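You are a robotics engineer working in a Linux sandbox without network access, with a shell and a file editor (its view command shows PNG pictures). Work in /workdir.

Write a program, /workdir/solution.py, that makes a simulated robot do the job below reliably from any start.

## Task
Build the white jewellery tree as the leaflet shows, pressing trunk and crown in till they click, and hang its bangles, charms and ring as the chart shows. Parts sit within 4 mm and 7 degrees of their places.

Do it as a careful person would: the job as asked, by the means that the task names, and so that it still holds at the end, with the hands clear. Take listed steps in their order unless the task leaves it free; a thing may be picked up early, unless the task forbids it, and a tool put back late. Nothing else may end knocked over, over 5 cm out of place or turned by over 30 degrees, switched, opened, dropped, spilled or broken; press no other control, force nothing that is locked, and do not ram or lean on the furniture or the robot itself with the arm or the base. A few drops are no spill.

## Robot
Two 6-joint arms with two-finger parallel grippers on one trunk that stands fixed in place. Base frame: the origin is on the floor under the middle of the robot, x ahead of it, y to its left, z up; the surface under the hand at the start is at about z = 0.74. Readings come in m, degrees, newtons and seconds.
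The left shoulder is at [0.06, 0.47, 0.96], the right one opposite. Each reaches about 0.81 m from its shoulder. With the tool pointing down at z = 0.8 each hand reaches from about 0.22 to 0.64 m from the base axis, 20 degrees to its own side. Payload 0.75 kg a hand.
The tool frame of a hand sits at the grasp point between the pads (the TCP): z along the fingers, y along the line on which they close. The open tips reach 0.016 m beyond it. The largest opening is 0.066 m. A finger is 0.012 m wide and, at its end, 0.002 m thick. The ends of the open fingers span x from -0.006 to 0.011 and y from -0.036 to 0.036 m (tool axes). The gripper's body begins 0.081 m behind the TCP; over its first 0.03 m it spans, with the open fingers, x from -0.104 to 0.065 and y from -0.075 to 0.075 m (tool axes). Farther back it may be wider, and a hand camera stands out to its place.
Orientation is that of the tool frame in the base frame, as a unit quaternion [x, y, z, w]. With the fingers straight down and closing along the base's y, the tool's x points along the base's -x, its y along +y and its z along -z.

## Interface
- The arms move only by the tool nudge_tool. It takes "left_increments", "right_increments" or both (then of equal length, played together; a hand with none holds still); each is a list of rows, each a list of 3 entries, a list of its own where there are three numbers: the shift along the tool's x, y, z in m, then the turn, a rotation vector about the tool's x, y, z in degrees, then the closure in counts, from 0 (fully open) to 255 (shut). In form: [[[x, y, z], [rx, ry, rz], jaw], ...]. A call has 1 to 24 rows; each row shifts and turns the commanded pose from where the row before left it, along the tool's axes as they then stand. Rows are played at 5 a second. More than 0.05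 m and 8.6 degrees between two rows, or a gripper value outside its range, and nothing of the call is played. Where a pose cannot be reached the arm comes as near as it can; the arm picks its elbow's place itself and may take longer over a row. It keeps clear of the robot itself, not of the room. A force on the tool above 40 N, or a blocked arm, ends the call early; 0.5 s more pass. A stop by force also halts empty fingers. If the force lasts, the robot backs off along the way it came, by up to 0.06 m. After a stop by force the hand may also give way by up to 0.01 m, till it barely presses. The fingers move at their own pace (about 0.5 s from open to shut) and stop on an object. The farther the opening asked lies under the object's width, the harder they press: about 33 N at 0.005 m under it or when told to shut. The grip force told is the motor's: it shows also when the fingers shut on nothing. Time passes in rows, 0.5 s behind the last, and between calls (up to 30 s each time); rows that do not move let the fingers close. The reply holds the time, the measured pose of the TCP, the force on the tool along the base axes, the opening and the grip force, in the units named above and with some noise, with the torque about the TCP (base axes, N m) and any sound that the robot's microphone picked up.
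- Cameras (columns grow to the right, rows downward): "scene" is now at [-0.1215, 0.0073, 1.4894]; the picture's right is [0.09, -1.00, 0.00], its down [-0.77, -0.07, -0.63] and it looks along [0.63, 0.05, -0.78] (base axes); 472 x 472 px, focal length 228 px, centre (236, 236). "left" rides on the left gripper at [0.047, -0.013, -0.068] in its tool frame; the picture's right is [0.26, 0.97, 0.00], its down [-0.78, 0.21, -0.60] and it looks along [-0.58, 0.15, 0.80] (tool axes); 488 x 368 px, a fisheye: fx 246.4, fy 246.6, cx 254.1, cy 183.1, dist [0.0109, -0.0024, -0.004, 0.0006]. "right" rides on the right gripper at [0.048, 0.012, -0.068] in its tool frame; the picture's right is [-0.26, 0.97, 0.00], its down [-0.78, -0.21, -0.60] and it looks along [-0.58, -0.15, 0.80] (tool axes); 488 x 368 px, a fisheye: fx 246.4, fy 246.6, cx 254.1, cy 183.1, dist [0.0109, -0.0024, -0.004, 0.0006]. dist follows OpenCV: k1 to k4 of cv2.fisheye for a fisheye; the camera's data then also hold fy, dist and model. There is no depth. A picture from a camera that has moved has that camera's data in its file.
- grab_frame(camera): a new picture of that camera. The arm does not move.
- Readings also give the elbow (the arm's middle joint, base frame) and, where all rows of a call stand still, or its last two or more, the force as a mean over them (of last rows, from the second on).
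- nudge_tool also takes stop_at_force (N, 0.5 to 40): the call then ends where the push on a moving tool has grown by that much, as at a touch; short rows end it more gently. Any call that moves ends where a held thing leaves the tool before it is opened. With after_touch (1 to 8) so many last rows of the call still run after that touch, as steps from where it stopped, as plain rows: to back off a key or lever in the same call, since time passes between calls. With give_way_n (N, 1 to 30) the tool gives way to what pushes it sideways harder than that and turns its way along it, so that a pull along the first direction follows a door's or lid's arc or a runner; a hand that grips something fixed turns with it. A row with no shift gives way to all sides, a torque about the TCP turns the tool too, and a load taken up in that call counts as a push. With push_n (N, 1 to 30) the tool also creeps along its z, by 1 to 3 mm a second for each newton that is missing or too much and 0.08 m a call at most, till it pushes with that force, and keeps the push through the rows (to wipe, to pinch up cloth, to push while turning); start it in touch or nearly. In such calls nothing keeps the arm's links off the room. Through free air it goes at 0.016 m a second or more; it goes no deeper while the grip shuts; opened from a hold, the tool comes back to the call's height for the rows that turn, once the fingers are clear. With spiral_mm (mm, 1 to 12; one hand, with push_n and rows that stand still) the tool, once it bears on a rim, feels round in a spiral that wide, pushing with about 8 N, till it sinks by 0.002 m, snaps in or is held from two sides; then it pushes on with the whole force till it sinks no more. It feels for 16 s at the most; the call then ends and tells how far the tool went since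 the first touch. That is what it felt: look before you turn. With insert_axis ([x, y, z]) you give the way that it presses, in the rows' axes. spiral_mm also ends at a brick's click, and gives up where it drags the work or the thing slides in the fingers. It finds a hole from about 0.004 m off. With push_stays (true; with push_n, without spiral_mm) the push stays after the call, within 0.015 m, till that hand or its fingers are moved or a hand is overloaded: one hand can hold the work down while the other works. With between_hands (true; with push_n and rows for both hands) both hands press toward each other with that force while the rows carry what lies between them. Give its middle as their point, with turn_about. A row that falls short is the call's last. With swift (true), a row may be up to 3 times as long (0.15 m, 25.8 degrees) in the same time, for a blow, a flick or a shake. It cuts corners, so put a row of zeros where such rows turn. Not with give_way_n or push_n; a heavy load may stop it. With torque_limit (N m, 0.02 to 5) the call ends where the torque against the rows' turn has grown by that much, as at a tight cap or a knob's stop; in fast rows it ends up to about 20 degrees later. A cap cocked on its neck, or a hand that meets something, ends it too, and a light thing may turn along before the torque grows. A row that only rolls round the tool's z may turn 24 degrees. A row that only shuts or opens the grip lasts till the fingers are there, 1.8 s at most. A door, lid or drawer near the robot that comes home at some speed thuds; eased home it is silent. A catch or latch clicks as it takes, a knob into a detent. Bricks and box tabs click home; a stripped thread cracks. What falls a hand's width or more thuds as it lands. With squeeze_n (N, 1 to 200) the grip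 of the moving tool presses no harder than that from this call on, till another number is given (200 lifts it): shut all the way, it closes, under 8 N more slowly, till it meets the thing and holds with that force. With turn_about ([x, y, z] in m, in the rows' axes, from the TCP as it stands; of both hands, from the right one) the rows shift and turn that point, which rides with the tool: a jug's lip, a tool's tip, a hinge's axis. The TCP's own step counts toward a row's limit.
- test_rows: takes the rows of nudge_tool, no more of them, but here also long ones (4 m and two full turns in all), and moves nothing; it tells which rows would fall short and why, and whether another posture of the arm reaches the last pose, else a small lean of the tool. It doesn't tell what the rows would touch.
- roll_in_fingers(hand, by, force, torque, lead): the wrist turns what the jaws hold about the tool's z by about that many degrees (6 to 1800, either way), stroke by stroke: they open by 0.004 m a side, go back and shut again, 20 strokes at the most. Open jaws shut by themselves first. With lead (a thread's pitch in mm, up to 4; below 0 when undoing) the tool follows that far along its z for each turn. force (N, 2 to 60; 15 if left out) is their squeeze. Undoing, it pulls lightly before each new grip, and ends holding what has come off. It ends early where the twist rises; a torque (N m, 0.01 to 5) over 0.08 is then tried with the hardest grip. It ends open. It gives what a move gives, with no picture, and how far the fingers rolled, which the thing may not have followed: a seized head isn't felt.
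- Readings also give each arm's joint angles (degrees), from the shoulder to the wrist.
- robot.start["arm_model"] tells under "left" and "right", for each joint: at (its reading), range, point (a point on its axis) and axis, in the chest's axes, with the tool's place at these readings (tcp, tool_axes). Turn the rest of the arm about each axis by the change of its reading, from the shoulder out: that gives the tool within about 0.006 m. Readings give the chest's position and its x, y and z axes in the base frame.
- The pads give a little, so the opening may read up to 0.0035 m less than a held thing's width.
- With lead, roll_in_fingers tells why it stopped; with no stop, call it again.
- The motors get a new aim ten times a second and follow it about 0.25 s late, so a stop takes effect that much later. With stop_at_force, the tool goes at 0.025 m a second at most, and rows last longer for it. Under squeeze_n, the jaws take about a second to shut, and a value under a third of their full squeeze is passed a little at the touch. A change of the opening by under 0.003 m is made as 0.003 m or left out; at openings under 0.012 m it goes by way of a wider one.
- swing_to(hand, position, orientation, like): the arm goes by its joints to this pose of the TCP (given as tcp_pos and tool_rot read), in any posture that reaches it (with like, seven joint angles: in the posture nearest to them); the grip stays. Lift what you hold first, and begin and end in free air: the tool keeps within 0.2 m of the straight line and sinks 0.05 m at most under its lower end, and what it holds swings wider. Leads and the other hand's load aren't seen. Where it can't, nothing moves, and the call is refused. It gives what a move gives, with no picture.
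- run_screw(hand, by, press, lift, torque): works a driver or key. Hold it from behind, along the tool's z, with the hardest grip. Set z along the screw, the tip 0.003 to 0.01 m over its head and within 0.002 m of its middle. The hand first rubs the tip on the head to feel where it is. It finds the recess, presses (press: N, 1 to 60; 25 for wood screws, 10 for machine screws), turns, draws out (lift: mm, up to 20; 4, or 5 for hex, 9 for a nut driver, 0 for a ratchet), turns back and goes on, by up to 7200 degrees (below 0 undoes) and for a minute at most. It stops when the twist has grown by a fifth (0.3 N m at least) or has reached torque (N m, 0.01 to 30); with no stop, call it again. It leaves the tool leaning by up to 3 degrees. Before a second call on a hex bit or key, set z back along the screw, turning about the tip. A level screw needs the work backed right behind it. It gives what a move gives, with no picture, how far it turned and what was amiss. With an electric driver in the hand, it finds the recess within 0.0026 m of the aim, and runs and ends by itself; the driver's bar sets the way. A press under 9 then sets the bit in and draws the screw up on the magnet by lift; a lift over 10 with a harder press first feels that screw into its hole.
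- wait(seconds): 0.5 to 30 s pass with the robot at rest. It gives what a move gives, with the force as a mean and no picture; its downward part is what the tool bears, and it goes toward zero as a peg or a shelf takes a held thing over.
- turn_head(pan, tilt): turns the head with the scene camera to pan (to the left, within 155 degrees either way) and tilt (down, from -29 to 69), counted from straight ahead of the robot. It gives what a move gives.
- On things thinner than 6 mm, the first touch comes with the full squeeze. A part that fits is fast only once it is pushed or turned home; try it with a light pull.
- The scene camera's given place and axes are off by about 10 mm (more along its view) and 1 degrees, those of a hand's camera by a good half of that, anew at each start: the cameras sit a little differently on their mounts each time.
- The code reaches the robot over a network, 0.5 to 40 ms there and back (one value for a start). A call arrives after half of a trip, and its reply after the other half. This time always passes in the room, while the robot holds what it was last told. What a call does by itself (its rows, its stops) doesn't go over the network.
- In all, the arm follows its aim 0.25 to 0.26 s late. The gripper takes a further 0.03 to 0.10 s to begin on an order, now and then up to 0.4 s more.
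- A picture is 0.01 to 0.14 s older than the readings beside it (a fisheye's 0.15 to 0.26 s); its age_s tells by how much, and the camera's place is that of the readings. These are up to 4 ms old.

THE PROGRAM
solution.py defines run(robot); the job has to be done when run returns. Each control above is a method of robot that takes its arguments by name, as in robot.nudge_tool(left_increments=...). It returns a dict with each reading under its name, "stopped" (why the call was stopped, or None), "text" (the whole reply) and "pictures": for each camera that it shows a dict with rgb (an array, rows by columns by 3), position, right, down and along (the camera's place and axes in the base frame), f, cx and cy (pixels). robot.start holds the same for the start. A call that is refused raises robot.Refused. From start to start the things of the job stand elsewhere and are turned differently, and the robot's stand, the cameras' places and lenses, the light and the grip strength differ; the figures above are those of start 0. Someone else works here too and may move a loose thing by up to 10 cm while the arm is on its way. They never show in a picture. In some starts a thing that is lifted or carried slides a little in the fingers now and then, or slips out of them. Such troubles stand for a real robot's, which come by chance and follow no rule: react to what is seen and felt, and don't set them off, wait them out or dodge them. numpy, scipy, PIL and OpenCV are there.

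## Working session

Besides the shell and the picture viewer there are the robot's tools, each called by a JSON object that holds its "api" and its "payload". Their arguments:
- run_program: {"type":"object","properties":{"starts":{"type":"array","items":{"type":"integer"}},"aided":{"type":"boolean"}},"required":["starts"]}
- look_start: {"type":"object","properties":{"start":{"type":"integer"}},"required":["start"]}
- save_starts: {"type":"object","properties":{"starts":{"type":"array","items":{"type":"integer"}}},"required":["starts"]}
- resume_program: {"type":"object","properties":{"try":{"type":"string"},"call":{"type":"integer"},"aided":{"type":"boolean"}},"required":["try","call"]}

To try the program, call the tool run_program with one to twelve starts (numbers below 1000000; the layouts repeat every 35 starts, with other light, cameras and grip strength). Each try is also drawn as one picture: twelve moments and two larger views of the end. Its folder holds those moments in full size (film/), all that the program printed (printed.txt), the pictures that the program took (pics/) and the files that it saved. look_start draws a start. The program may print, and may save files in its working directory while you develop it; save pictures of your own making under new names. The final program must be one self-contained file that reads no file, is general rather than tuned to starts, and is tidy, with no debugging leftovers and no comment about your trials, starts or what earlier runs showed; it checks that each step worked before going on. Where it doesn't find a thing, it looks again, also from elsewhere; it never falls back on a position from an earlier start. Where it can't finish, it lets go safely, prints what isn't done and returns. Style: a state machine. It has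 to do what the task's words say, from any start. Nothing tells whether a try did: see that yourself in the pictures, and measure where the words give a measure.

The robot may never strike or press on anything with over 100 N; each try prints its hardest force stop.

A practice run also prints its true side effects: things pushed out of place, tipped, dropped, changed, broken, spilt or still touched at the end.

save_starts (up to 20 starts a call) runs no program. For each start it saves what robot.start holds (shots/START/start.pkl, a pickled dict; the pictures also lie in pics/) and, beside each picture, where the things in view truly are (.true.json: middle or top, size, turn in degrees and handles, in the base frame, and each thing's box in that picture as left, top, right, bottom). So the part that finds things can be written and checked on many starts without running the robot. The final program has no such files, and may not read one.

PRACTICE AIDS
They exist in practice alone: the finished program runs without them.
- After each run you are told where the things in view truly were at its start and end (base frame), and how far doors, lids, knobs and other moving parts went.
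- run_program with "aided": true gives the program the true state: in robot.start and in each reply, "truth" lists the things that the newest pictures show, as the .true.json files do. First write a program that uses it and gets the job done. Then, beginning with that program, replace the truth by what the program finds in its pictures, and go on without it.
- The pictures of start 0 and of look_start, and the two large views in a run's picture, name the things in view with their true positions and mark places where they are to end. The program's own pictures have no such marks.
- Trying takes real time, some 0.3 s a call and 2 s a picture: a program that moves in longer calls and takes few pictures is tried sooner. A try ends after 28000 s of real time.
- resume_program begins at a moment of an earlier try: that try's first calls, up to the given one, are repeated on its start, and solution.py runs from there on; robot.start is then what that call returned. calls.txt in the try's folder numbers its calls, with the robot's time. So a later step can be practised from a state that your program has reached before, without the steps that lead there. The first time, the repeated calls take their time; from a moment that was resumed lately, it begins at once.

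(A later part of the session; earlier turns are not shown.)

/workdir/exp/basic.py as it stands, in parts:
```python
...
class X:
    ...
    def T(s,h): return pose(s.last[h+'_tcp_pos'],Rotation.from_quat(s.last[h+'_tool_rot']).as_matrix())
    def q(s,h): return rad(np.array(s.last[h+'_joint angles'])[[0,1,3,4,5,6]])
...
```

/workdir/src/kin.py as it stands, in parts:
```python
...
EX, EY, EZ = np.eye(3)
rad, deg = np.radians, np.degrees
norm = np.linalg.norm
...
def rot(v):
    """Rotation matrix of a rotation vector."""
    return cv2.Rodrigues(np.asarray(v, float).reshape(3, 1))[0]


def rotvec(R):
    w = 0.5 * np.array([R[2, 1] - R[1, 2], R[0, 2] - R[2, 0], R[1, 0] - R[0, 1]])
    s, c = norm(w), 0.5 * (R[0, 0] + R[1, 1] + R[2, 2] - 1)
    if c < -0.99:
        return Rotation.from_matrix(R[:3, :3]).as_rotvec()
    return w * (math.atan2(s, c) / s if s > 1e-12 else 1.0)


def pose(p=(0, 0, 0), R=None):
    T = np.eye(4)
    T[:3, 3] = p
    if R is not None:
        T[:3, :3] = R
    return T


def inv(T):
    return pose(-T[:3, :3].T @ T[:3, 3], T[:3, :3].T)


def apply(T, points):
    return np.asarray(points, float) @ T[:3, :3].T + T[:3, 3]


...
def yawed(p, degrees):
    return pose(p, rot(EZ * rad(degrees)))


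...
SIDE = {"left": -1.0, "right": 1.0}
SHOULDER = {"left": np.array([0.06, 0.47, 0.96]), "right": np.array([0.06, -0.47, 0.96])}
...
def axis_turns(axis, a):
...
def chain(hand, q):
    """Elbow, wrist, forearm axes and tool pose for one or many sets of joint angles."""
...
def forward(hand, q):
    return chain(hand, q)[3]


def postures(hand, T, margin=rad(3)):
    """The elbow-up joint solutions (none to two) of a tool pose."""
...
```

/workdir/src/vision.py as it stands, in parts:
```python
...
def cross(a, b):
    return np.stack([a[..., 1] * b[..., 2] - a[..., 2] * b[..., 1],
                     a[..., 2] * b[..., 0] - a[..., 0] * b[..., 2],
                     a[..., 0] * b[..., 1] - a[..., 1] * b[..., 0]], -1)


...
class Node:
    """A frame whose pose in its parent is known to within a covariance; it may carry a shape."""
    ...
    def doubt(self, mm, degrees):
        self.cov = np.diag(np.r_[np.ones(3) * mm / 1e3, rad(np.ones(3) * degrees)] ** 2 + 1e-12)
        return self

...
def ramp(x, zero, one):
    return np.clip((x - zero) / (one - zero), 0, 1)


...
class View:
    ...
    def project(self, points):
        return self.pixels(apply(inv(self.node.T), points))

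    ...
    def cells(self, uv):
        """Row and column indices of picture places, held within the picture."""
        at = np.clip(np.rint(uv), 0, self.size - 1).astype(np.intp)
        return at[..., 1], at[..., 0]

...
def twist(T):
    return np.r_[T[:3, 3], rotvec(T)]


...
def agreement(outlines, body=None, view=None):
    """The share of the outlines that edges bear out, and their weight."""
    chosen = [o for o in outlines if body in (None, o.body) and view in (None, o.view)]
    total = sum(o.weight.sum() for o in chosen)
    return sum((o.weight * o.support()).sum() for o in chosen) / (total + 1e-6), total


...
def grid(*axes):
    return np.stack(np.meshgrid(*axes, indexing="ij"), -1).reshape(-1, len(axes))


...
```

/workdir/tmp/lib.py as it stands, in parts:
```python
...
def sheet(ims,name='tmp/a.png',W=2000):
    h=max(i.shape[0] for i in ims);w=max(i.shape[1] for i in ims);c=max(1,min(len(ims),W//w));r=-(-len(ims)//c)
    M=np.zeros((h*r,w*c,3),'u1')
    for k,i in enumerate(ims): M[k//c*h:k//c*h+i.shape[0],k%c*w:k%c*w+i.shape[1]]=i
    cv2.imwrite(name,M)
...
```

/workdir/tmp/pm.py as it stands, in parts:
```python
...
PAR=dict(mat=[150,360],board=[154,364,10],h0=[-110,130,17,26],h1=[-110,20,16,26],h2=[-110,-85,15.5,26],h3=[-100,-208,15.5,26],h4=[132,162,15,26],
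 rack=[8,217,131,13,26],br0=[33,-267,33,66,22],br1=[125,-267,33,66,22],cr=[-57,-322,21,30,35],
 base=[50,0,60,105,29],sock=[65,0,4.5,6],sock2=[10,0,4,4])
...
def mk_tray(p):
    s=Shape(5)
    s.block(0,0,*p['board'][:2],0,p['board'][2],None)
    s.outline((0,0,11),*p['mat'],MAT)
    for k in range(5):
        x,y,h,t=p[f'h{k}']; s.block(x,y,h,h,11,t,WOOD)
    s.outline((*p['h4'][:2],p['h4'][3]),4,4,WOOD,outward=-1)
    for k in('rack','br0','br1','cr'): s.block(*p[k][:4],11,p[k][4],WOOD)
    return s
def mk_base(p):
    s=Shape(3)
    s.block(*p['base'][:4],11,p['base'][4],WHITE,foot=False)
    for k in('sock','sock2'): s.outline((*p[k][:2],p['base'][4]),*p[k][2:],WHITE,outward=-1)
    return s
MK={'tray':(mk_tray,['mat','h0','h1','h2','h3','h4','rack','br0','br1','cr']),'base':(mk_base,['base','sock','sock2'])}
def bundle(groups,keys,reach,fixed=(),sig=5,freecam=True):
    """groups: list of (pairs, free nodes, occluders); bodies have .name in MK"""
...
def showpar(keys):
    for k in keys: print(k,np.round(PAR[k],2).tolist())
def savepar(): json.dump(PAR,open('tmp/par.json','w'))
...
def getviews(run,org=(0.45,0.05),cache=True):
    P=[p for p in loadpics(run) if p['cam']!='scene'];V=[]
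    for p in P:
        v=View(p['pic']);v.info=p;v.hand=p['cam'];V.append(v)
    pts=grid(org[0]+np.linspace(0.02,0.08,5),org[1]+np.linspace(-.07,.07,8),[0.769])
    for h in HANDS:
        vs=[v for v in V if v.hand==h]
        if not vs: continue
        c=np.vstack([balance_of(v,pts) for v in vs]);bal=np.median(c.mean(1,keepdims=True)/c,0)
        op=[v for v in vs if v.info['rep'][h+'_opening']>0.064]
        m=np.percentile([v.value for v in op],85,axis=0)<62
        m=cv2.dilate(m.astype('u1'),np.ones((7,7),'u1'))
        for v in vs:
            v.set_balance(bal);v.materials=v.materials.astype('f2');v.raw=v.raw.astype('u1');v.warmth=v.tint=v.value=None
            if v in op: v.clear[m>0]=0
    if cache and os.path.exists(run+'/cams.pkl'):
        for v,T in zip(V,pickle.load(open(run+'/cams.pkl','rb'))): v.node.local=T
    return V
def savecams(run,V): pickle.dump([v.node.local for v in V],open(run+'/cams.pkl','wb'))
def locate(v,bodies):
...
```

View /workdir/tmp/a.png

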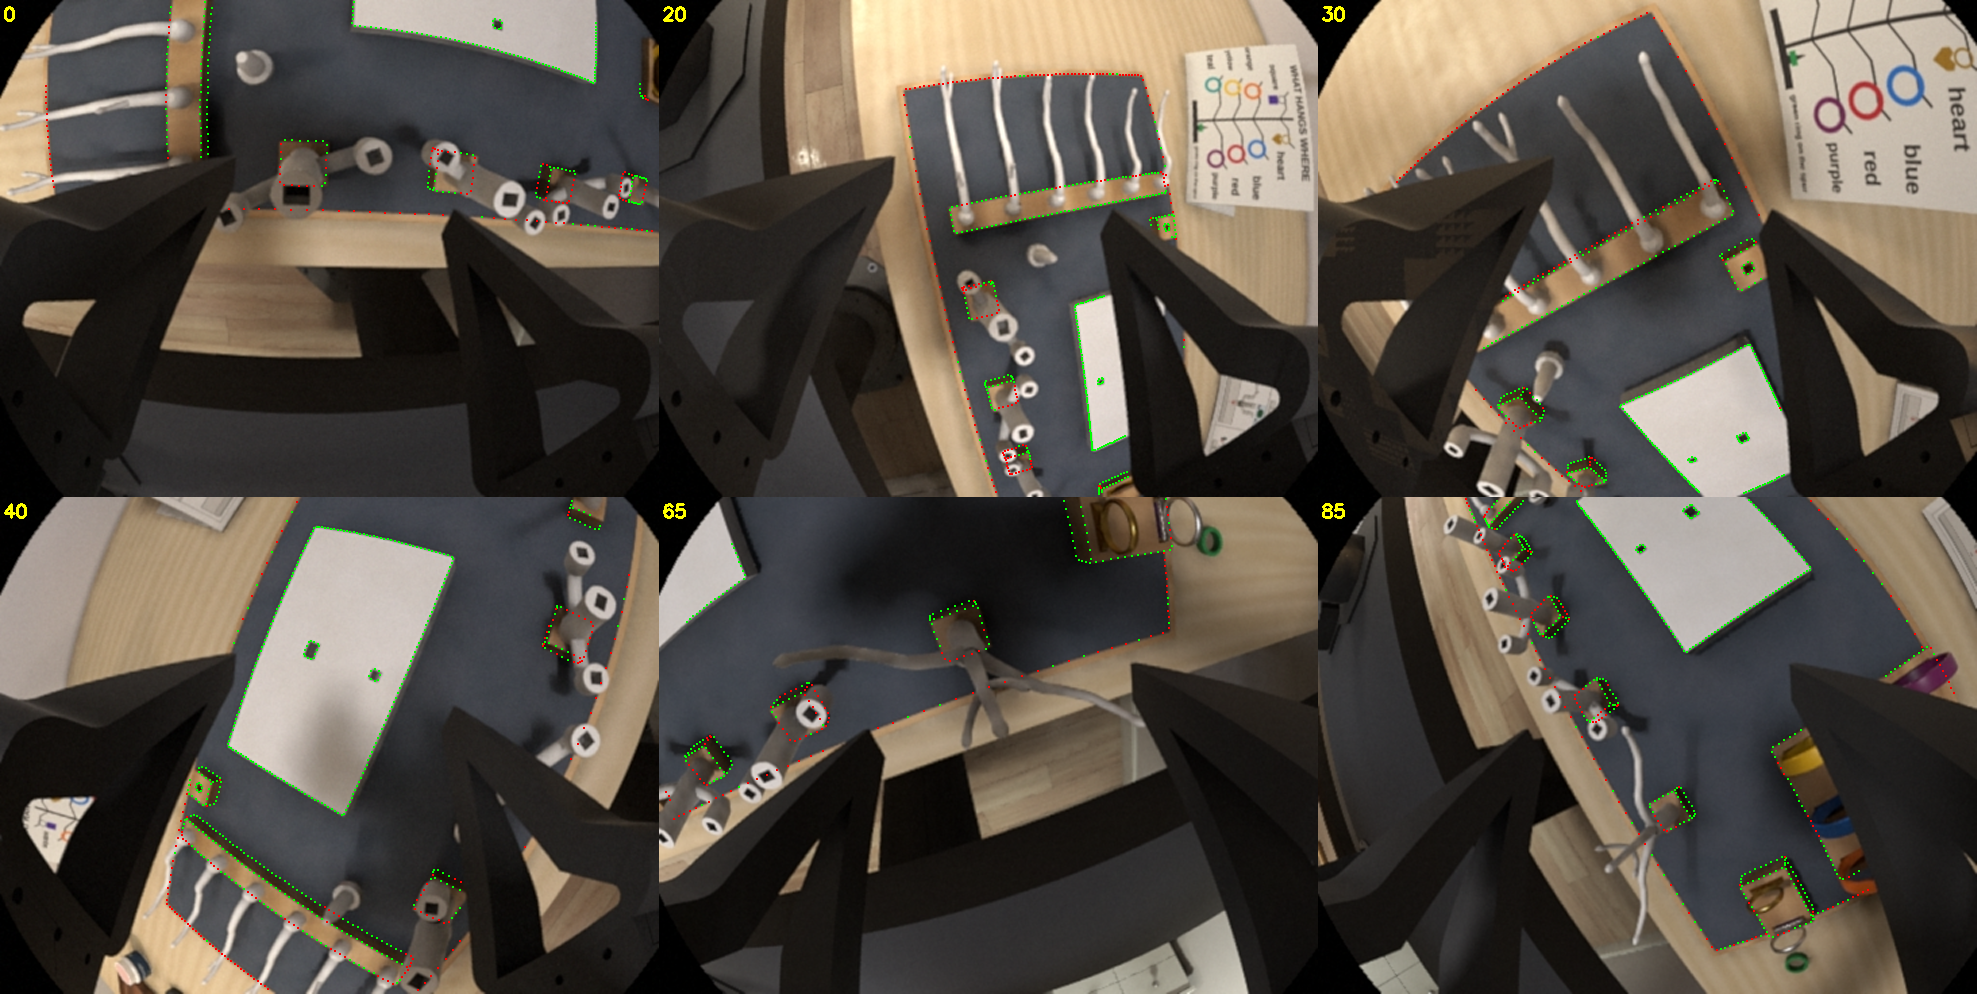

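```bash
cd /workdir; sed -i "s/s.outline((0,0,11),\*p\['mat'\],MAT)/s.outline((0,0,11),*p['mat'],WOOD,outward=-1)/" tmp/pm.py
cat > tmp/t.py <<'E'
exec(open('tmp/lib.py').read());exec(open('tmp/pm.py').read())
run='runs/005_start6';V=getviews(run)
keys=MK['tray'][1]+MK['base'][1];S=1.009
for k in keys: PAR[k]=[a*S for a in PAR[k]]
PAR['h0'][:2]=[-115,130];PAR['h2'][:2]=[-115,-85];PAR['br0'][1]=-267;PAR['board']=[157,367,10]
for v in V: v.node.local[:3,3]=(v.node.local[:3,3]-[.45,.05,.751])*S+[.455,.05,.751];v.node.doubt(10,3)
tray=Node(pose([.455,.05,.74]),mk_tray(PAR),name='tray');base=Node(np.eye(4),mk_base(PAR),tray,'base');B=[tray,base]
VV=[v for v in V[:-7] if v.info['rep'][v.hand+'_opening']>0.064]
G=[([(v,b) for b in B],[v.node],B) for v in VV]
for r in (4,3,2.5,2.5,2,2): bundle(G,keys,r,fixed=[('h0',0),('h0',1),('h2',0),('br0',1)])
showpar(keys);savepar();savecams(run,V)
def carve(c,hx,hy,z0,z1,res=1.0,yaw=0):
    xs=np.arange(hx[1],hx[0],-res);ys=np.arange(hy[1],hy[0],-res);zs=np.arange(z1,z0,-res)
    P=apply(tray.T@yawed(np.array(c)/1e3,yaw),grid(xs,ys,zs)/1e3).astype('f');a=np.zeros(len(P));n=a+1.5
    for v in VV:
        if norm(v.node.T[:3,3]-P.mean(0))>0.27: continue
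        uv=v.project(P);ce=v.cells(uv);ok=v.clear[ce];a+=ok*v.materials[...,0][ce];n+=ok
    A=(a/n).reshape(len(xs),len(ys),len(zs));out=[]
    for im,r,cc in((A.max(0).T,zs,ys),(A[...,:-3].max(2),xs,ys)):
        k=6*res;im=cv2.applyColorMap((ramp(cv2.resize(im,None,fx=k,fy=k,interpolation=cv2.INTER_CUBIC),0.45,0.95)*255).astype('u1'),cv2.COLORMAP_BONE)
        for i,t in enumerate(r):
            if t%10==0: y=int((i+.5)*k);im[y,::4]=(0,255,0);cv2.putText(im,'%d'%t,(0,y),0,0.4,(0,255,255))
        for i,t in enumerate(cc):
            if t%10==0: y=int((i+.5)*k);im[::4,y]=(0,255,0);cv2.putText(im,'%d'%t,(y,10),0,0.4,(0,255,255))
        out.append(im)
    return np.vstack(out)
sheet([carve((-68,215.5,26),(-15,15),(-15,145),0,75),carve((26,215.5,26),(-15,15),(-15,145),0,75),carve((73,215.5,26),(-15,15),(-15,145),0,75),carve((-115,130,26),(-15,15),(-60,60),0,100,yaw=24)])
sheet([carve((-105,-205,26),(-25,25),(-95,95),0,125,yaw=-27),carve((-50,164,11),(-15,15),(-30,30),0,70)],'tmp/b.png',2400)
E
time python3 tmp/t.py
```

```text
reach 4 [0.728 0.442] 0.42366623510512474
reach 3 [0.727 0.388] 0.3621321609576564
reach 2.5 [0.728 0.348] 0.08446015936220982
reach 2.5 [0.728 0.347] 0.041785127274561136
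reach 2 [0.728 0.311] 0.06099087894417224
reach 2 [0.728 0.309] 0.054234344606509305
mat [152.85, 363.04]
h0 [-115.0, 130.0, 15.68, 25.93]
h1 [-114.98, 19.95, 15.01, 26.1]
h2 [-115.0, -84.75, 14.56, 26.61]
h3 [-104.91, -204.78, 14.05, 26.24]
h4 [125.38, 160.26, 13.96, 26.34]
rack [2.61, 215.25, 130.6, 13.01, 26.51]
br0 [28.45, -267.0, 33.59, 65.83, 22.18]
br1 [120.42, -267.06, 33.41, 65.78, 21.96]
cr [-61.78, -322.61, 21.34, 31.18, 32.49]
base [40.36, 0.16, 60.31, 102.72, 32.59]
sock [55.34, 0.16, 4.78, 6.41]
sock2 [0.35, 0.14, 3.61, 3.73]
real	0m16.179s
user	0m25.546s
sys	0m0.959s
```

View /workdir/tmp/a.png

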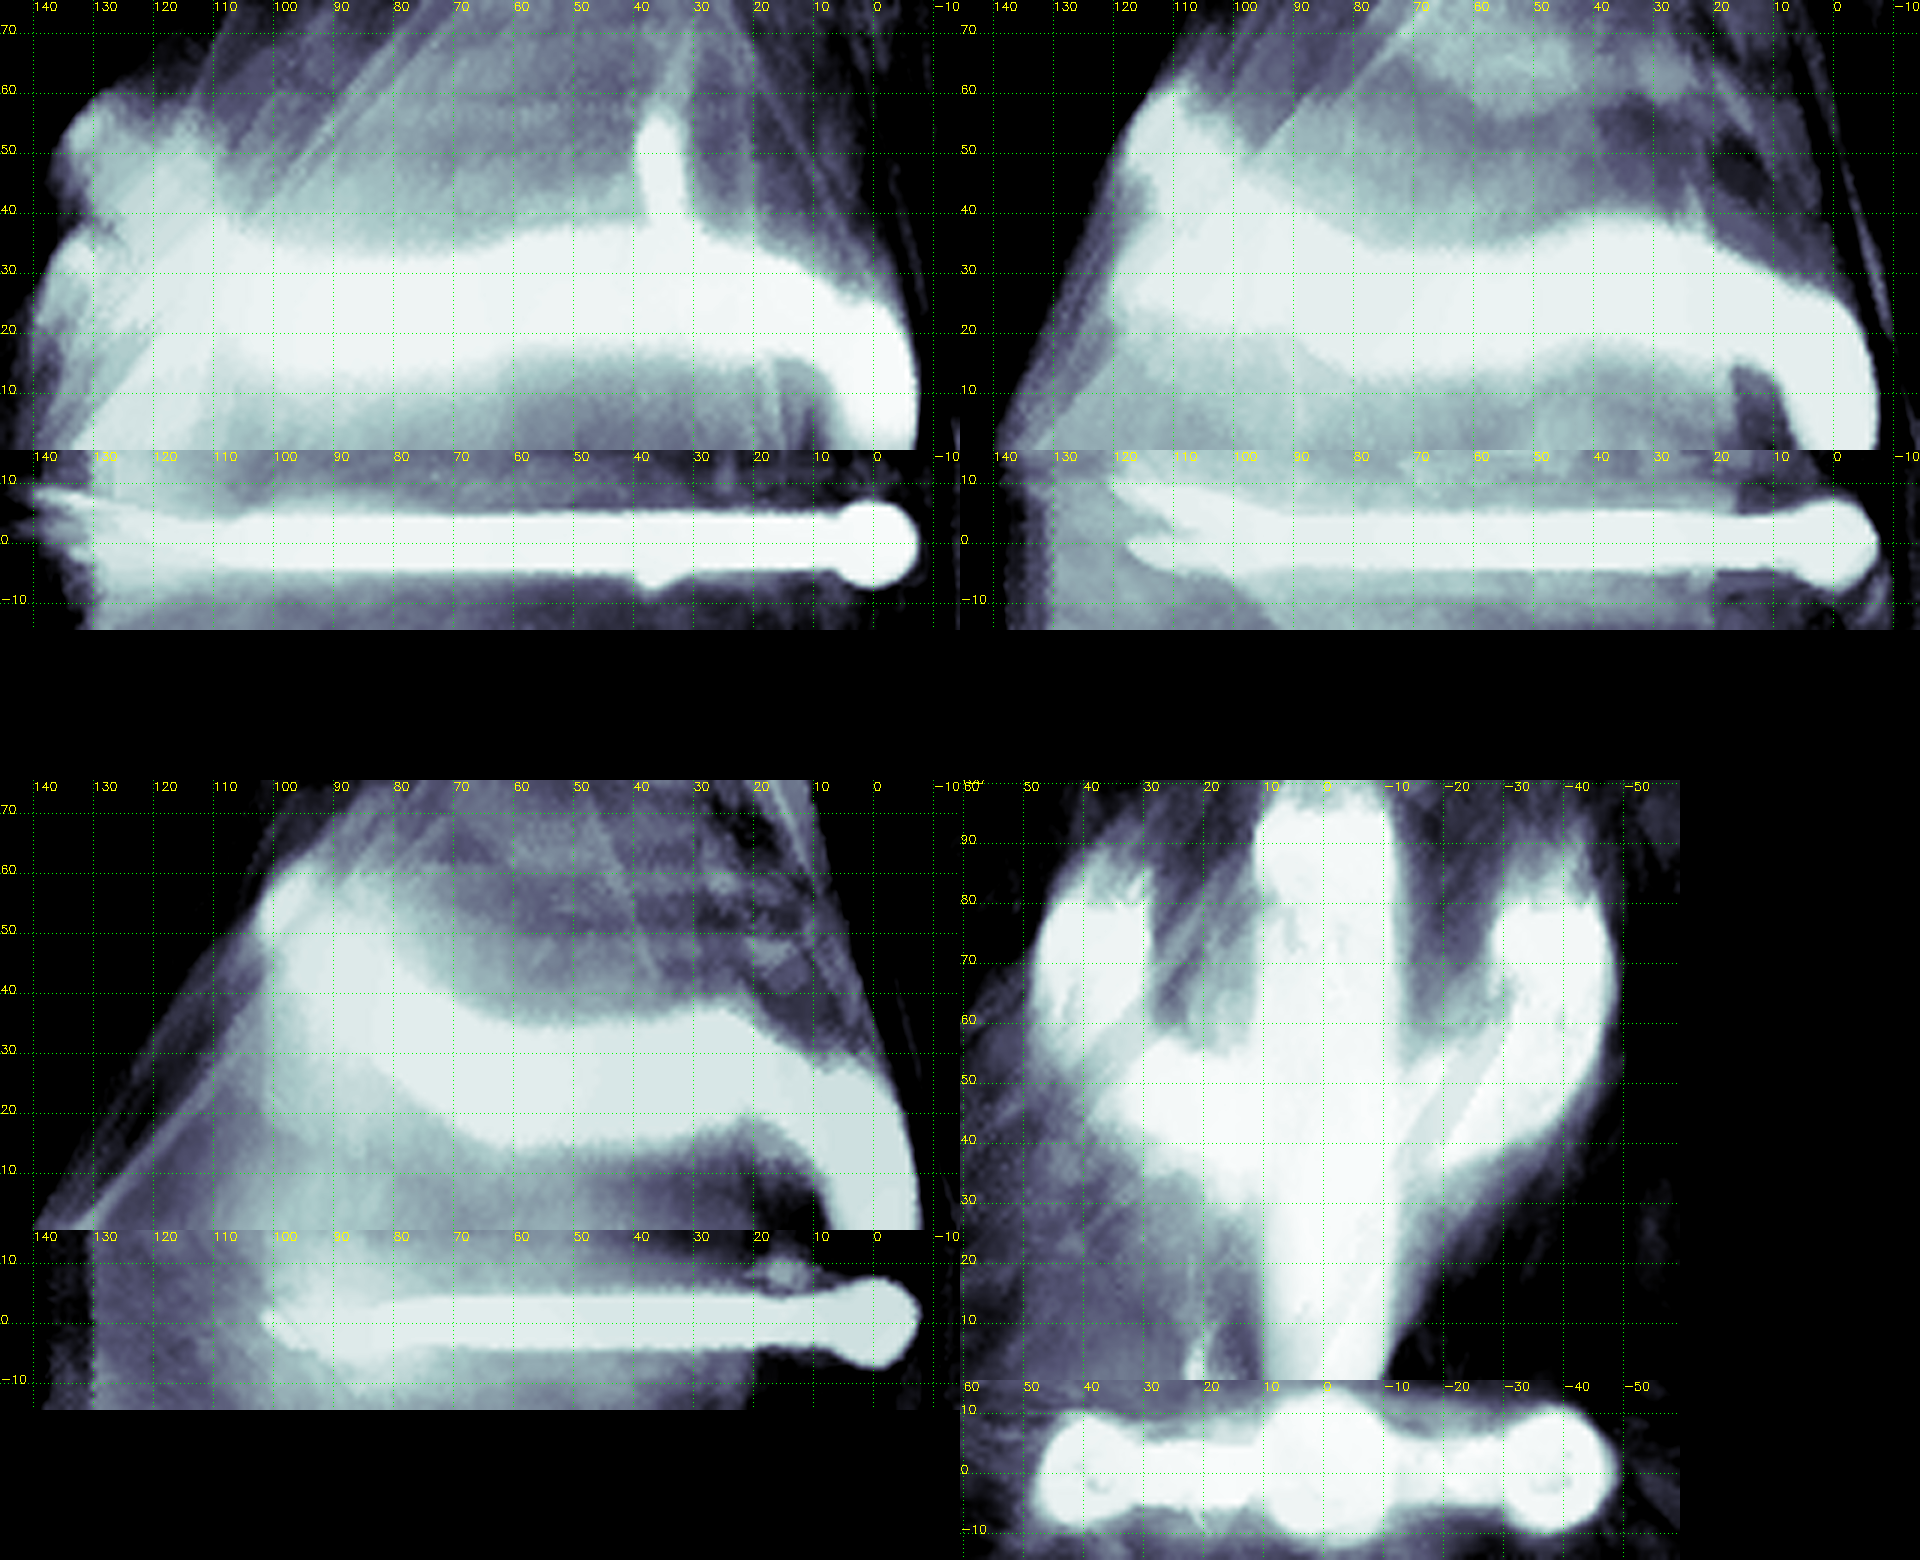

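View /workdir/tmp/b.png

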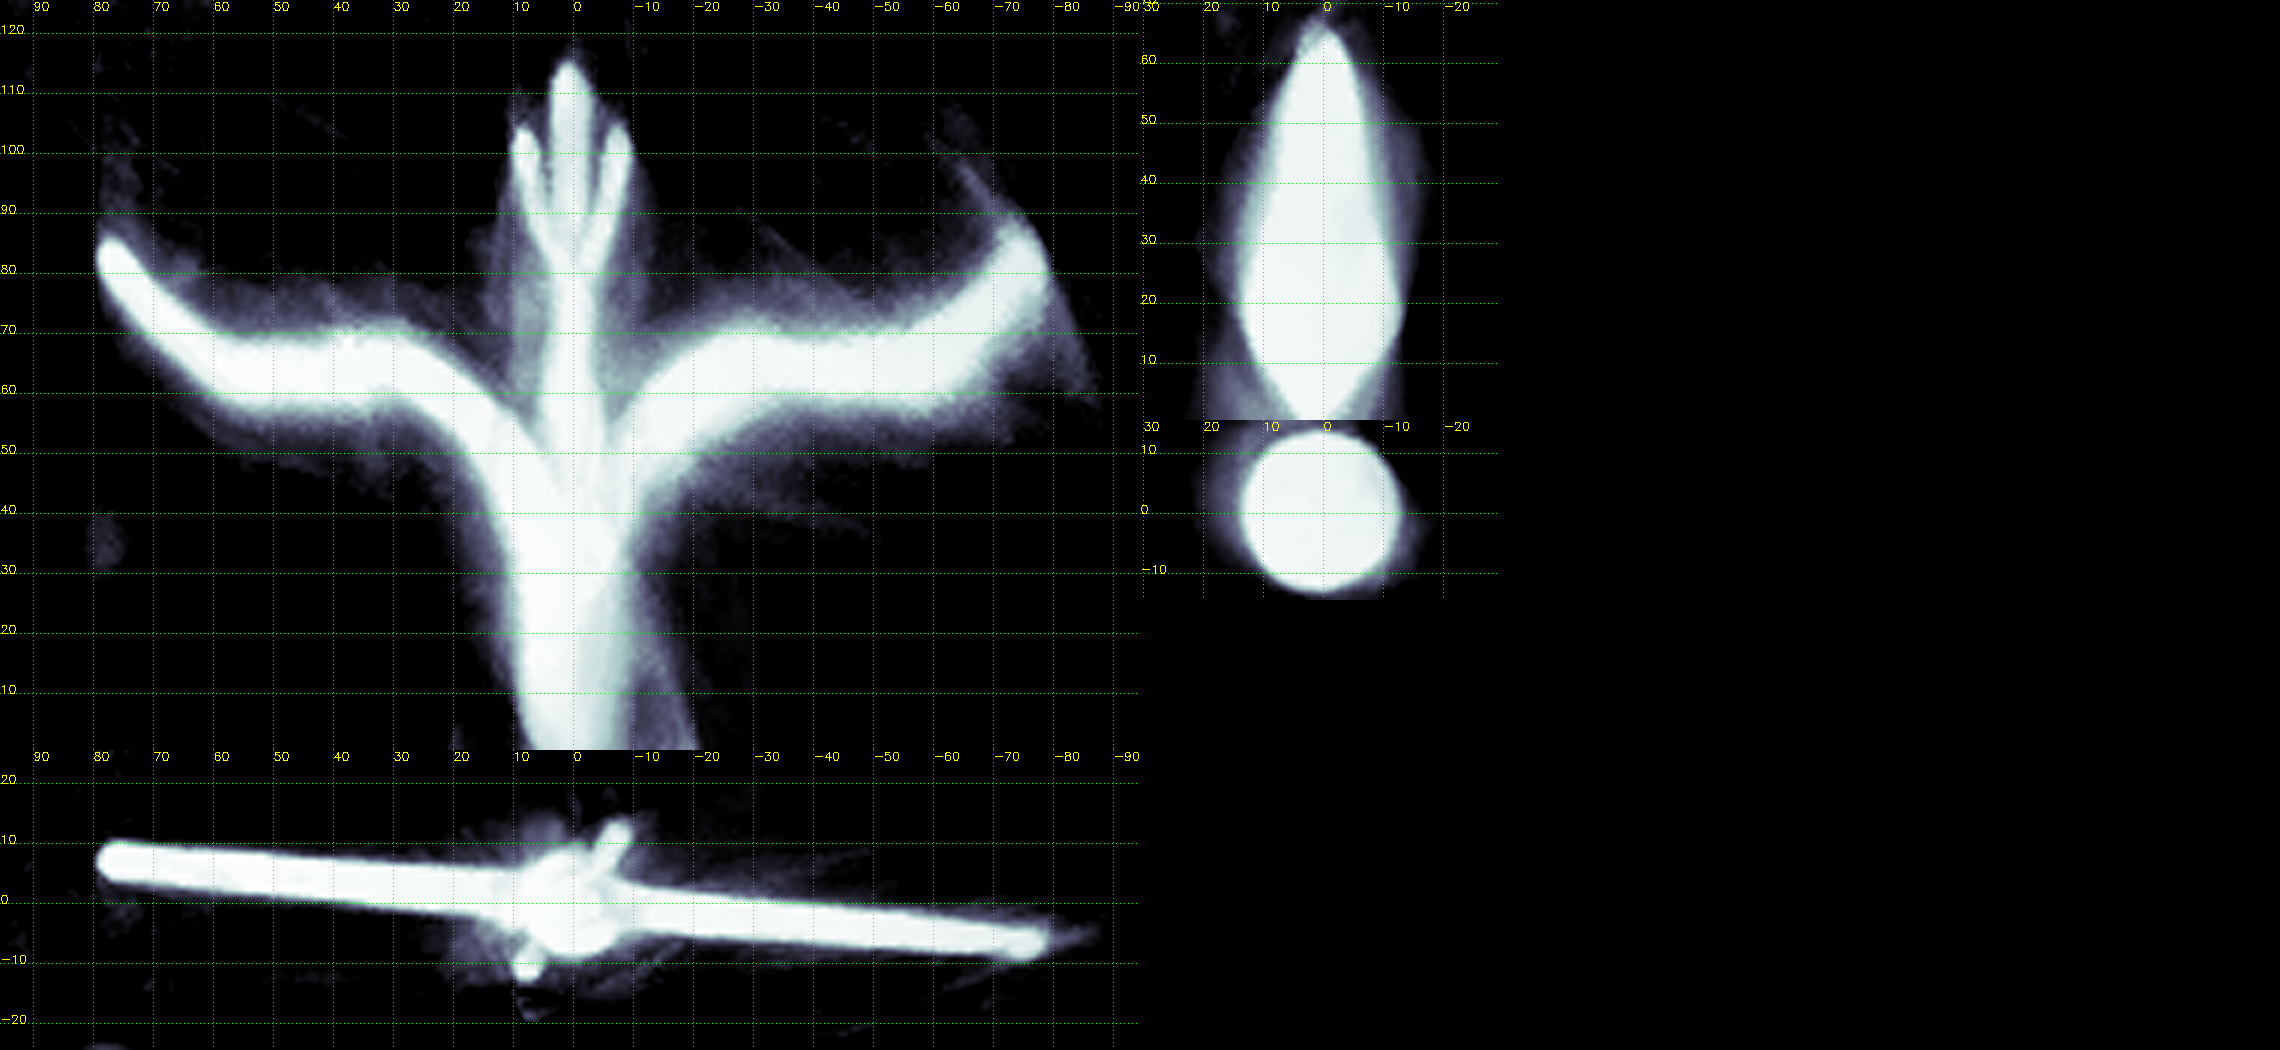

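```bash
cd /workdir; cat > tmp/t.py <<'E'
exec(open('tmp/lib.py').read());exec(open('tmp/pm.py').read())
D={}
for run in ('runs/005_start6','runs/005_start41'):
    V=getviews(run)
    tray=Node(pose([.455,.05,.74]),mk_tray(PAR),name='tray');base=Node(np.eye(4),mk_base(PAR),tray,'base');B=[tray,base]
    for v in V[:-7]:
        if v.info['rep'][v.hand+'_opening']<0.064: continue
        if '41' in run: locate(v,B)
        v.node.doubt(10,3);o,c=fit([(v,b) for b in B],[v.node],B,(4,2.5,2))
        r=v.info['rep'];h=v.hand
        D.setdefault((run,h),[]).append(dict(T=v.node.T,told=v.told,cov=c,ag=agreement(o)[0],q=rad(np.array(r[h+'_joint angles'])[[0,1,3,4,5,6]]),tcp=pose(r[h+'_tcp_pos'],Rotation.from_quat(r[h+'_tool_rot']).as_matrix()),cmd=v.info['cmd'][h],F=r[h+'_mean force'],M=r[h+'_ft_torque']))
    savecams(run,V);del V
pickle.dump(D,open('tmp/kd.pkl','wb'))
E
python3 tmp/t.py; cat > tmp/k.py <<'E'
exec(open('tmp/lib.py').read())
from scipy.optimize import least_squares
D=pickle.load(open('tmp/kd.pkl','rb'))
for (run,h),L in D.items():
    L=[d for d in L if d['ag']>0.5]
    X=[inv(d['tcp'])@d['told'] for d in L];X0=X[0]@(lambda t:pose(t[:3],rot(t[3:])))(np.mean([twist(inv(X[0])@x) for x in X],0))
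    print(run,h,len(L),'X0',np.round(X0[:3,3]*1e3,2),np.round(deg(rotvec(X0)),3))
    e=np.array([np.r_[((d['T']@inv(X0))[:3,3]-d['tcp'][:3,3])*1e3,deg(rotvec(d['T'][:3,:3]@d['told'][:3,:3].T))] for d in L]);print(' raw mean',e.mean(0),'sd',e.std(0))
    print(' meas sd',np.median([np.sqrt(np.diag(d['cov'])) for d in L],0)*[1e3,1e3,1e3,57,57,57])
    Q=np.array([min(postures(h,d['told']@inv(X0),-1),key=lambda q:norm(q-d['q'])) for d in L])
    print(' q diff',deg(Q-[d['q'] for d in L]).mean(0),deg(Q-[d['q'] for d in L]).std(0))
    el,wr,fo,T=chain(h,Q)
    def tq(p,ax,*ms): return sum(m*dot(cross(c-p,-EZ+0*c),ax) for m,c in ms)
    y=axis_turns(2,SIDE[h]*Q[:,0])[...,1];g=wr+0.09*T[:,:3,2]
    G=np.stack([0*Q[:,0],tq(SHOULDER[h],y,(0.8,(el*.7+.3*SHOULDER[h])),(0.85,(el+wr)/2),(1.,g)),tq(el,y,(.85,(el+wr)/2),(1.,g)),tq(wr,SIDE[h]*fo[...,2],(1.,g)),tq(wr,fo[...,1],(1,g)),tq(wr,SIDE[h]*T[:,:3,2],(1,g-0.01*T[:,:3,0]))],1)*9.81
    for name,mask in(('off+X',[1]*12+[0]*12),('+grav',[1]*18+[0]*6),('+base',[1]*24)):
        mask=np.array(mask)
        def res(p,raw=False):
            p=p*mask;Bs=pose(SHOULDER[h]+p[18:21]/1e3,rot(rad(p[21:24])))@pose(-SHOULDER[h])
            C=Bs@forward(h,Q+rad(p[:6]+p[12:18]*G))@pose(p[6:9]/1e3)@X0@pose(R=rot(rad(p[9:12])))
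            E=np.array([twist(inv(d['T'])@c) for d,c in zip(L,C)])
            if raw: return E*[1e3,1e3,1e3,57.3,57.3,57.3]
            return np.r_[np.concatenate([np.linalg.solve(np.linalg.cholesky(d['cov']+np.diag([1e-7]*3+[1e-6]*3)),e) for d,e in zip(L,E)]),p/8]
        s=least_squares(res,np.zeros(24),loss='soft_l1');p=s.x
        print(' ',name,round(s.cost,1),'rms',res(p,1).std(0));print('     off',np.round(p[:6],2),'X',np.round(p[6:12],2),'g',np.round(p[12:18],2),'B',np.round(p[18:],2))
E
python3 tmp/k.py
```

```text
runs/005_start6 left 46 X0 [ 47.4  -12.55 -67.34] [-31.156 -23.984  72.484]
 raw mean [ 0.636 -3.271  2.596  1.759 -1.916  0.657] sd [1.998 2.536 2.271 1.031 0.93  0.493]
 meas sd [0.399 0.466 0.231 0.085 0.076 0.042]
 q diff [ 0.037 -0.134  0.176  0.025 -0.115  0.068] [0.038 0.06  0.11  0.069 0.087 0.075]
  off+X 130.9 rms [0.739 0.762 0.387 0.17  0.136 0.078]
     off [ 1.23  0.54 -0.57 -2.96  0.06  1.74] X [-0.36 -0.55 -3.2  -0.    0.63 -0.99] g [0. 0. 0. 0. 0. 0.] B [0. 0. 0. 0. 0. 0.]
  +grav 127.2 rms [0.726 0.77  0.401 0.168 0.139 0.081]
     off [ 1.22  0.6  -0.27 -2.95  0.05  1.74] X [-0.35 -0.54 -3.43 -0.02  0.63 -0.99] g [ 0.   -0.   -0.08 -0.1  -0.07  0.32] B [0. 0. 0. 0. 0. 0.]
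  +base 51.5 rms [0.599 0.524 0.273 0.109 0.102 0.051]
     off [ 0.48  0.14 -0.39 -2.9  -0.02  1.54] X [-0.29 -0.42 -3.02 -0.06  0.62 -0.93] g [-0.   -0.01 -0.02 -0.21 -0.22 -0.01] B [-1.48 -1.98  0.01  0.34  0.22 -0.48]
runs/005_start6 right 36 X0 [ 47.53  12.54 -67.75] [-25.728 -33.382 100.845]
 raw mean [  0.957   0.559 -13.573   1.446   1.879  -3.968] sd [3.272 3.708 2.346 0.516 0.761 0.35 ]
 meas sd [0.421 0.466 0.226 0.085 0.079 0.039]
 q diff [ 0.035 -0.106  0.117 -0.091  0.006  0.091] [0.037 0.056 0.077 0.05  0.068 0.048]
  off+X 148.4 rms [0.972 1.052 0.633 0.171 0.17  0.1  ]
     off [-0.72 -0.19 -0.06  2.06  0.37  1.83] X [-4.67 -0.29 16.15 -0.17 -0.4   1.13] g [0. 0. 0. 0. 0. 0.] B [0. 0. 0. 0. 0. 0.]
  +grav 145.0 rms [1.055 1.07  0.609 0.174 0.182 0.096]
     off [-0.72 -0.33  0.17  2.06  0.38  1.82] X [-4.76 -0.31 16.41 -0.15 -0.4   1.13] g [ 0.    0.01 -0.05  0.11  0.05  0.86] B [0. 0. 0. 0. 0. 0.]
  +base 43.7 rms [0.447 0.535 0.302 0.101 0.081 0.053]
     off [-0.29  0.08 -0.43  1.82  0.44  1.99] X [-4.33 -0.04 15.45 -0.26 -0.33  1.18] g [ 0.    0.   -0.01 -0.14 -0.18  0.04] B [-0.24 -1.9  -0.4   0.21  0.29 -0.29]
runs/005_start41 left 46 X0 [ 47.45 -12.58 -67.34] [-31.156 -23.979  72.424]
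 raw mean [  2.835  -2.291 -11.826   1.696  -1.974   0.812] sd [7.065 8.484 2.984 1.087 0.992 0.513]
 meas sd [0.378 0.433 0.212 0.085 0.07  0.04 ]
 q diff [-0.006 -0.083  0.077  0.025 -0.028  0.031] [0.033 0.053 0.074 0.051 0.059 0.052]
  off+X 142.5 rms [0.711 0.702 0.502 0.164 0.134 0.12 ]
     off [ 1.26  0.48 -0.51 -2.95  0.01 -0.5 ] X [-3.44  7.48 11.35  0.18  2.09 -2.94] g [0. 0. 0. 0. 0. 0.] B [0. 0. 0. 0. 0. 0.]
  +grav 139.6 rms [0.698 0.702 0.503 0.162 0.135 0.121]
     off [ 1.26  0.44 -0.12 -2.95  0.01 -0.5 ] X [-3.46  7.5  11.3   0.17  2.09 -2.93] g [-0.    0.01 -0.1  -0.05  0.01  0.3 ] B [0. 0. 0. 0. 0. 0.]
  +base 70.5 rms [0.558 0.498 0.378 0.098 0.118 0.098]
     off [ 0.49  0.14 -0.33 -2.93 -0.02 -0.65] X [-3.4   7.65 11.47  0.15  2.06 -2.83] g [-0.   -0.   -0.04 -0.15 -0.14  0.39] B [-1.78 -1.95 -0.31  0.26  0.16 -0.49]
runs/005_start41 right 36 X0 [ 47.25  12.5  -67.64] [-25.676 -33.37  100.785]
 raw mean [ 0.88  -1.189 15.892  1.609  1.866 -3.984] sd [5.869 4.701 2.33  0.611 0.774 0.351]
 meas sd [0.497 0.552 0.244 0.093 0.085 0.041]
 q diff [ 0.005 -0.098  0.116 -0.048  0.01   0.065] [0.041 0.042 0.084 0.061 0.067 0.054]
  off+X 111.9 rms [1.036 0.97  0.532 0.143 0.152 0.092]
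     off [-0.69 -0.2  -0.05  2.    0.35  2.87] X [  5.61   5.08 -12.85   0.53   0.22   0.36] g [0. 0. 0. 0. 0. 0.] B [0. 0. 0. 0. 0. 0.]
  +grav 109.1 rms [1.135 0.998 0.509 0.151 0.17  0.09 ]
     off [-0.68 -0.35  0.17  2.    0.34  2.88] X [  5.57   5.09 -12.62   0.55   0.22   0.35] g [ 0.    0.01 -0.05  0.08  0.12  0.71] B [0. 0. 0. 0. 0. 0.]
  +base 39.0 rms [0.455 0.473 0.329 0.081 0.072 0.066]
     off [-0.29  0.14 -0.44  1.83  0.41  2.96] X [  6.02   5.25 -13.44   0.46   0.26   0.42] g [ 0.   -0.   -0.   -0.13 -0.08  0.03] B [-0.41 -1.72 -0.13  0.16  0.23 -0.29]
```

```bash
cd /workdir
cat >> src/kin.py <<'E'


def jacobian(hand, q):
    """Tool speed (linear, angular; base axes) for each joint's speed."""
    elbow, wrist, fore, T = chain(hand, q)
    s = SIDE[hand]
    level = axis_turns(2, s * q[0])[:, 1]
    axes = np.array([s * EZ, level, level, s * fore[:, 2], fore[:, 1], s * T[:3, 2]])
    points = np.array([SHOULDER[hand], SHOULDER[hand], elbow, wrist, wrist, wrist])
    return np.hstack([np.cross(axes, T[:3, 3] - points), axes]).T
E
cat > tmp/k.py <<'E'
exec(open('tmp/lib.py').read())
from scipy.optimize import least_squares
D=pickle.load(open('tmp/kd.pkl','rb'))
for (run,h),L in D.items():
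    Q=np.array([d['q'] for d in L]);el,wr,fo,T=chain(h,Q)
    up=axis_turns(2,SIDE[h]*Q[:,0])@axis_turns(1,Q[:,1])
    A=np.concatenate([np.broadcast_to(np.eye(3),up.shape),up,fo[...,2:],T[:,:3,:3]],2).reshape(-1,10)
    b=(np.array([d['tcp'][:3,3] for d in L])-T[:,:3,3]).ravel()*1e3
    x=np.linalg.solve(A.T@A+np.eye(10)*.3,A.T@b);print(run,h,x,(A@x-b).std())
    E=np.array([d['q']-min(postures(h,d['cmd'],-1),key=lambda q:norm(q-d['q'])) for d in L])
    tau=np.array([jacobian(h,d['q']).T@np.r_[d['F'],d['M']] for d in L])
    for j in range(6):
        k=np.polyfit(tau[:,j],deg(E[:,j]),1);print('  j',j,'tau range',np.percentile(tau[:,j],[5,95]),'deg/Nm',k,'res',(np.polyval(k,tau[:,j])-deg(E[:,j])).std().round(2))
    if 'start6' in run:
        K=np.array([43,265,227,78,37,10.4])
        for d,t in list(zip(L,tau))[::3]:
            C=forward(h,d['q']-t/K);print(np.round(deg(d['q']-min(postures(h,d['cmd'],-1),key=lambda q:norm(q-d['q']))),1),np.round(t,2))
E
python3 tmp/k.py
```

```text
runs/005_start6 left [-0.088 -0.219  0.146 -0.374  0.087  0.045 -0.2   -0.078  0.014  0.112] 0.2544399582700433
  j 0 tau range [-0.973  0.79 ] deg/Nm [0.081 0.101] res 0.19
  j 1 tau range [-0.696  1.618] deg/Nm [-0.504  0.999] res 0.81
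  j 2 tau range [-3.066  3.543] deg/Nm [ 0.081 -0.34 ] res 0.34
  j 3 tau range [-0.273  0.331] deg/Nm [ 0.06  -0.344] res 0.28
  j 4 tau range [-1.978  2.737] deg/Nm [-0.019  0.252] res 0.23
  j 5 tau range [-0.061  0.05 ] deg/Nm [5.928 0.143] res 0.35
[ 0.1  0.  -0.5 -1.   0.3  1. ] [-0.09 -1.16 -1.14 -0.08 -0.15  0.04]
[ 0.1 -0.   0.4 -0.7 -0.1  0.3] [-0.6   0.85  3.12  0.48  1.68  0.03]
[ 0.1 -0.2  0.1 -0.4 -0.   0.1] [ 0.81  0.62  2.89 -0.3   1.75  0.02]
[ 0.2  2.4 -0.5 -0.7 -0.   0.4] [ 0.24 -0.77 -3.59 -0.09 -2.82 -0.01]
[-0.1  0.3  0.4 -0.4 -0.3  0.3] [-1.99  1.64  3.42  0.28  3.35 -0.03]
[ 0.2  1.2 -0.6 -0.4  0.2  0.4] [ 0.06  0.04 -2.31  0.12 -1.25 -0.02]
[ 0.2 -0.2  0.4 -0.4  0.1  0.6] [-0.7   0.36  2.14  0.26  1.01  0.03]
[ 0.4  0.1 -0.1 -0.1  0.1 -0. ] [ 0.27  0.66  2.29 -0.1   1.62 -0.03]
[ 0.3  1.3 -0.3 -0.1  0.3  0.5] [ 0.25 -0.06 -2.84  0.15 -1.68  0.02]
[ 0.  -0.4  0.1 -0.3  0.3  0.2] [-0.55  0.43  2.32  0.1   1.44  0.02]
[-0.2  0.  -0.4  0.1  0.3 -0.7] [-0.96  0.91  3.31  0.13  2.07 -0.01]
[-0.1  1.  -0.5  0.4  0.2 -0.9] [ 0.25 -0.04 -2.3   0.01 -1.01 -0.12]
[-0.1  1.  -0.9 -0.5  0.4  0.1] [-0.84 -0.49 -2.51  0.28 -1.31  0.02]
[-0.1  2.3 -1.   0.   0.6  0.1] [ 0.84  0.42 -2.38 -0.25 -1.93  0.06]
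[ 0.1  0.4 -0.7 -0.5  0.4  0.4] [ 0.68  1.48  3.41 -0.25  2.44  0.04]
[ 0.   1.1 -1.  -0.3  0.8 -0.1] [-0.04  0.06  0.6   0.02  0.72 -0.01]
runs/005_start6 right [-0.055  0.151  0.058 -0.451 -0.114 -0.109 -0.019 -0.104 -0.006 -0.131] 0.2403557612267689
  j 0 tau range [-1.06  1.29] deg/Nm [ 0.093 -0.165] res 0.26
  j 1 tau range [-0.522  2.019] deg/Nm [-0.535  0.359] res 0.99
  j 2 tau range [-3.282  3.961] deg/Nm [0.129 0.488] res 0.52
  j 3 tau range [-0.325  0.317] deg/Nm [0.646 0.303] res 0.41
  j 4 tau range [-2.647  3.035] deg/Nm [-0.079 -0.127] res 0.35
  j 5 tau range [-0.053  0.064] deg/Nm [ 9.995 -0.159] res 0.42
[-0.1 -0.4 -0.4 -0.3  0.7  0.1] [-0.37  1.49  3.77  0.12  2.97  0.02]
[-0.2  1.6 -0.1  0.2 -0.  -0.2] [-0.92 -0.31 -3.52  0.08 -2.6  -0.02]
[-0.1  1.2 -0.  -0.2  0.   0.1] [ 0.44  0.11 -2.84 -0.12 -2.16 -0.01]
[ 0.2  1.4 -0.4 -0.1  0.2 -0.2] [-0.69  0.21 -2.86  0.25 -2.03 -0.04]
[-0.1 -0.8  0.6 -0.  -0.1 -0.2] [ 1.47  1.08  3.29 -0.28  2.53  0.01]
[ 0.   0.6  0.2  0.4 -0.1 -0.3] [ 0.02 -0.09 -2.69  0.11 -1.66 -0.04]
[ 0.3  0.2  0.2 -0.9  0.3  1.4] [ 0.56  0.17 -2.29 -0.29 -1.03  0.08]
[-0.6  0.6 -0.3  0.8  0.5 -1.2] [-0.41 -0.38 -1.78  0.32 -1.   -0.05]
[-0.2  1.   0.2  0.7  0.  -0.2] [ 0.73  0.09 -2.72  0.01 -1.93  0.04]
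[ 0.1  0.6  0.1  0.7 -0.  -0.1] [ 0.68  0.02 -2.53 -0.16 -1.49 -0.01]
[-0.2 -1.3  1.7  0.  -0.6 -0.1] [ 0.22  1.48  3.73 -0.17  2.99 -0.03]
[-0.3  0.6  0.1  0.9  0.5 -1. ] [-0.64  0.62 -2.03  0.3  -0.94 -0.03]
runs/005_start41 left [-0.048 -0.053  0.333 -0.529 -0.006 -0.092  0.105 -0.129  0.019  0.113] 0.26967238270951893
  j 0 tau range [-1.125  0.756] deg/Nm [0.051 0.025] res 0.16
  j 1 tau range [-0.377  1.752] deg/Nm [-0.388  0.923] res 0.87
  j 2 tau range [-2.944  3.697] deg/Nm [ 0.082 -0.499] res 0.54
  j 3 tau range [-0.288  0.35 ] deg/Nm [ 0.101 -0.251] res 0.3
  j 4 tau range [-1.901  2.946] deg/Nm [-0.021  0.343] res 0.36
  j 5 tau range [-0.045  0.064] deg/Nm [ 4.167 -0.089] res 0.33
runs/005_start41 right [-0.017 -0.23  -0.072 -0.401  0.229  0.03   0.091 -0.018  0.04  -0.08 ] 0.2718347020965716
  j 0 tau range [-1.022  1.463] deg/Nm [ 0.096 -0.165] res 0.26
  j 1 tau range [-0.293  2.124] deg/Nm [-0.75   0.482] res 0.87
  j 2 tau range [-3.366  3.891] deg/Nm [0.134 0.461] res 0.45
  j 3 tau range [-0.395  0.316] deg/Nm [0.621 0.277] res 0.43
  j 4 tau range [-2.632  3.163] deg/Nm [-0.073 -0.114] res 0.35
  j 5 tau range [-0.071  0.064] deg/Nm [ 5.869 -0.184] res 0.48
```

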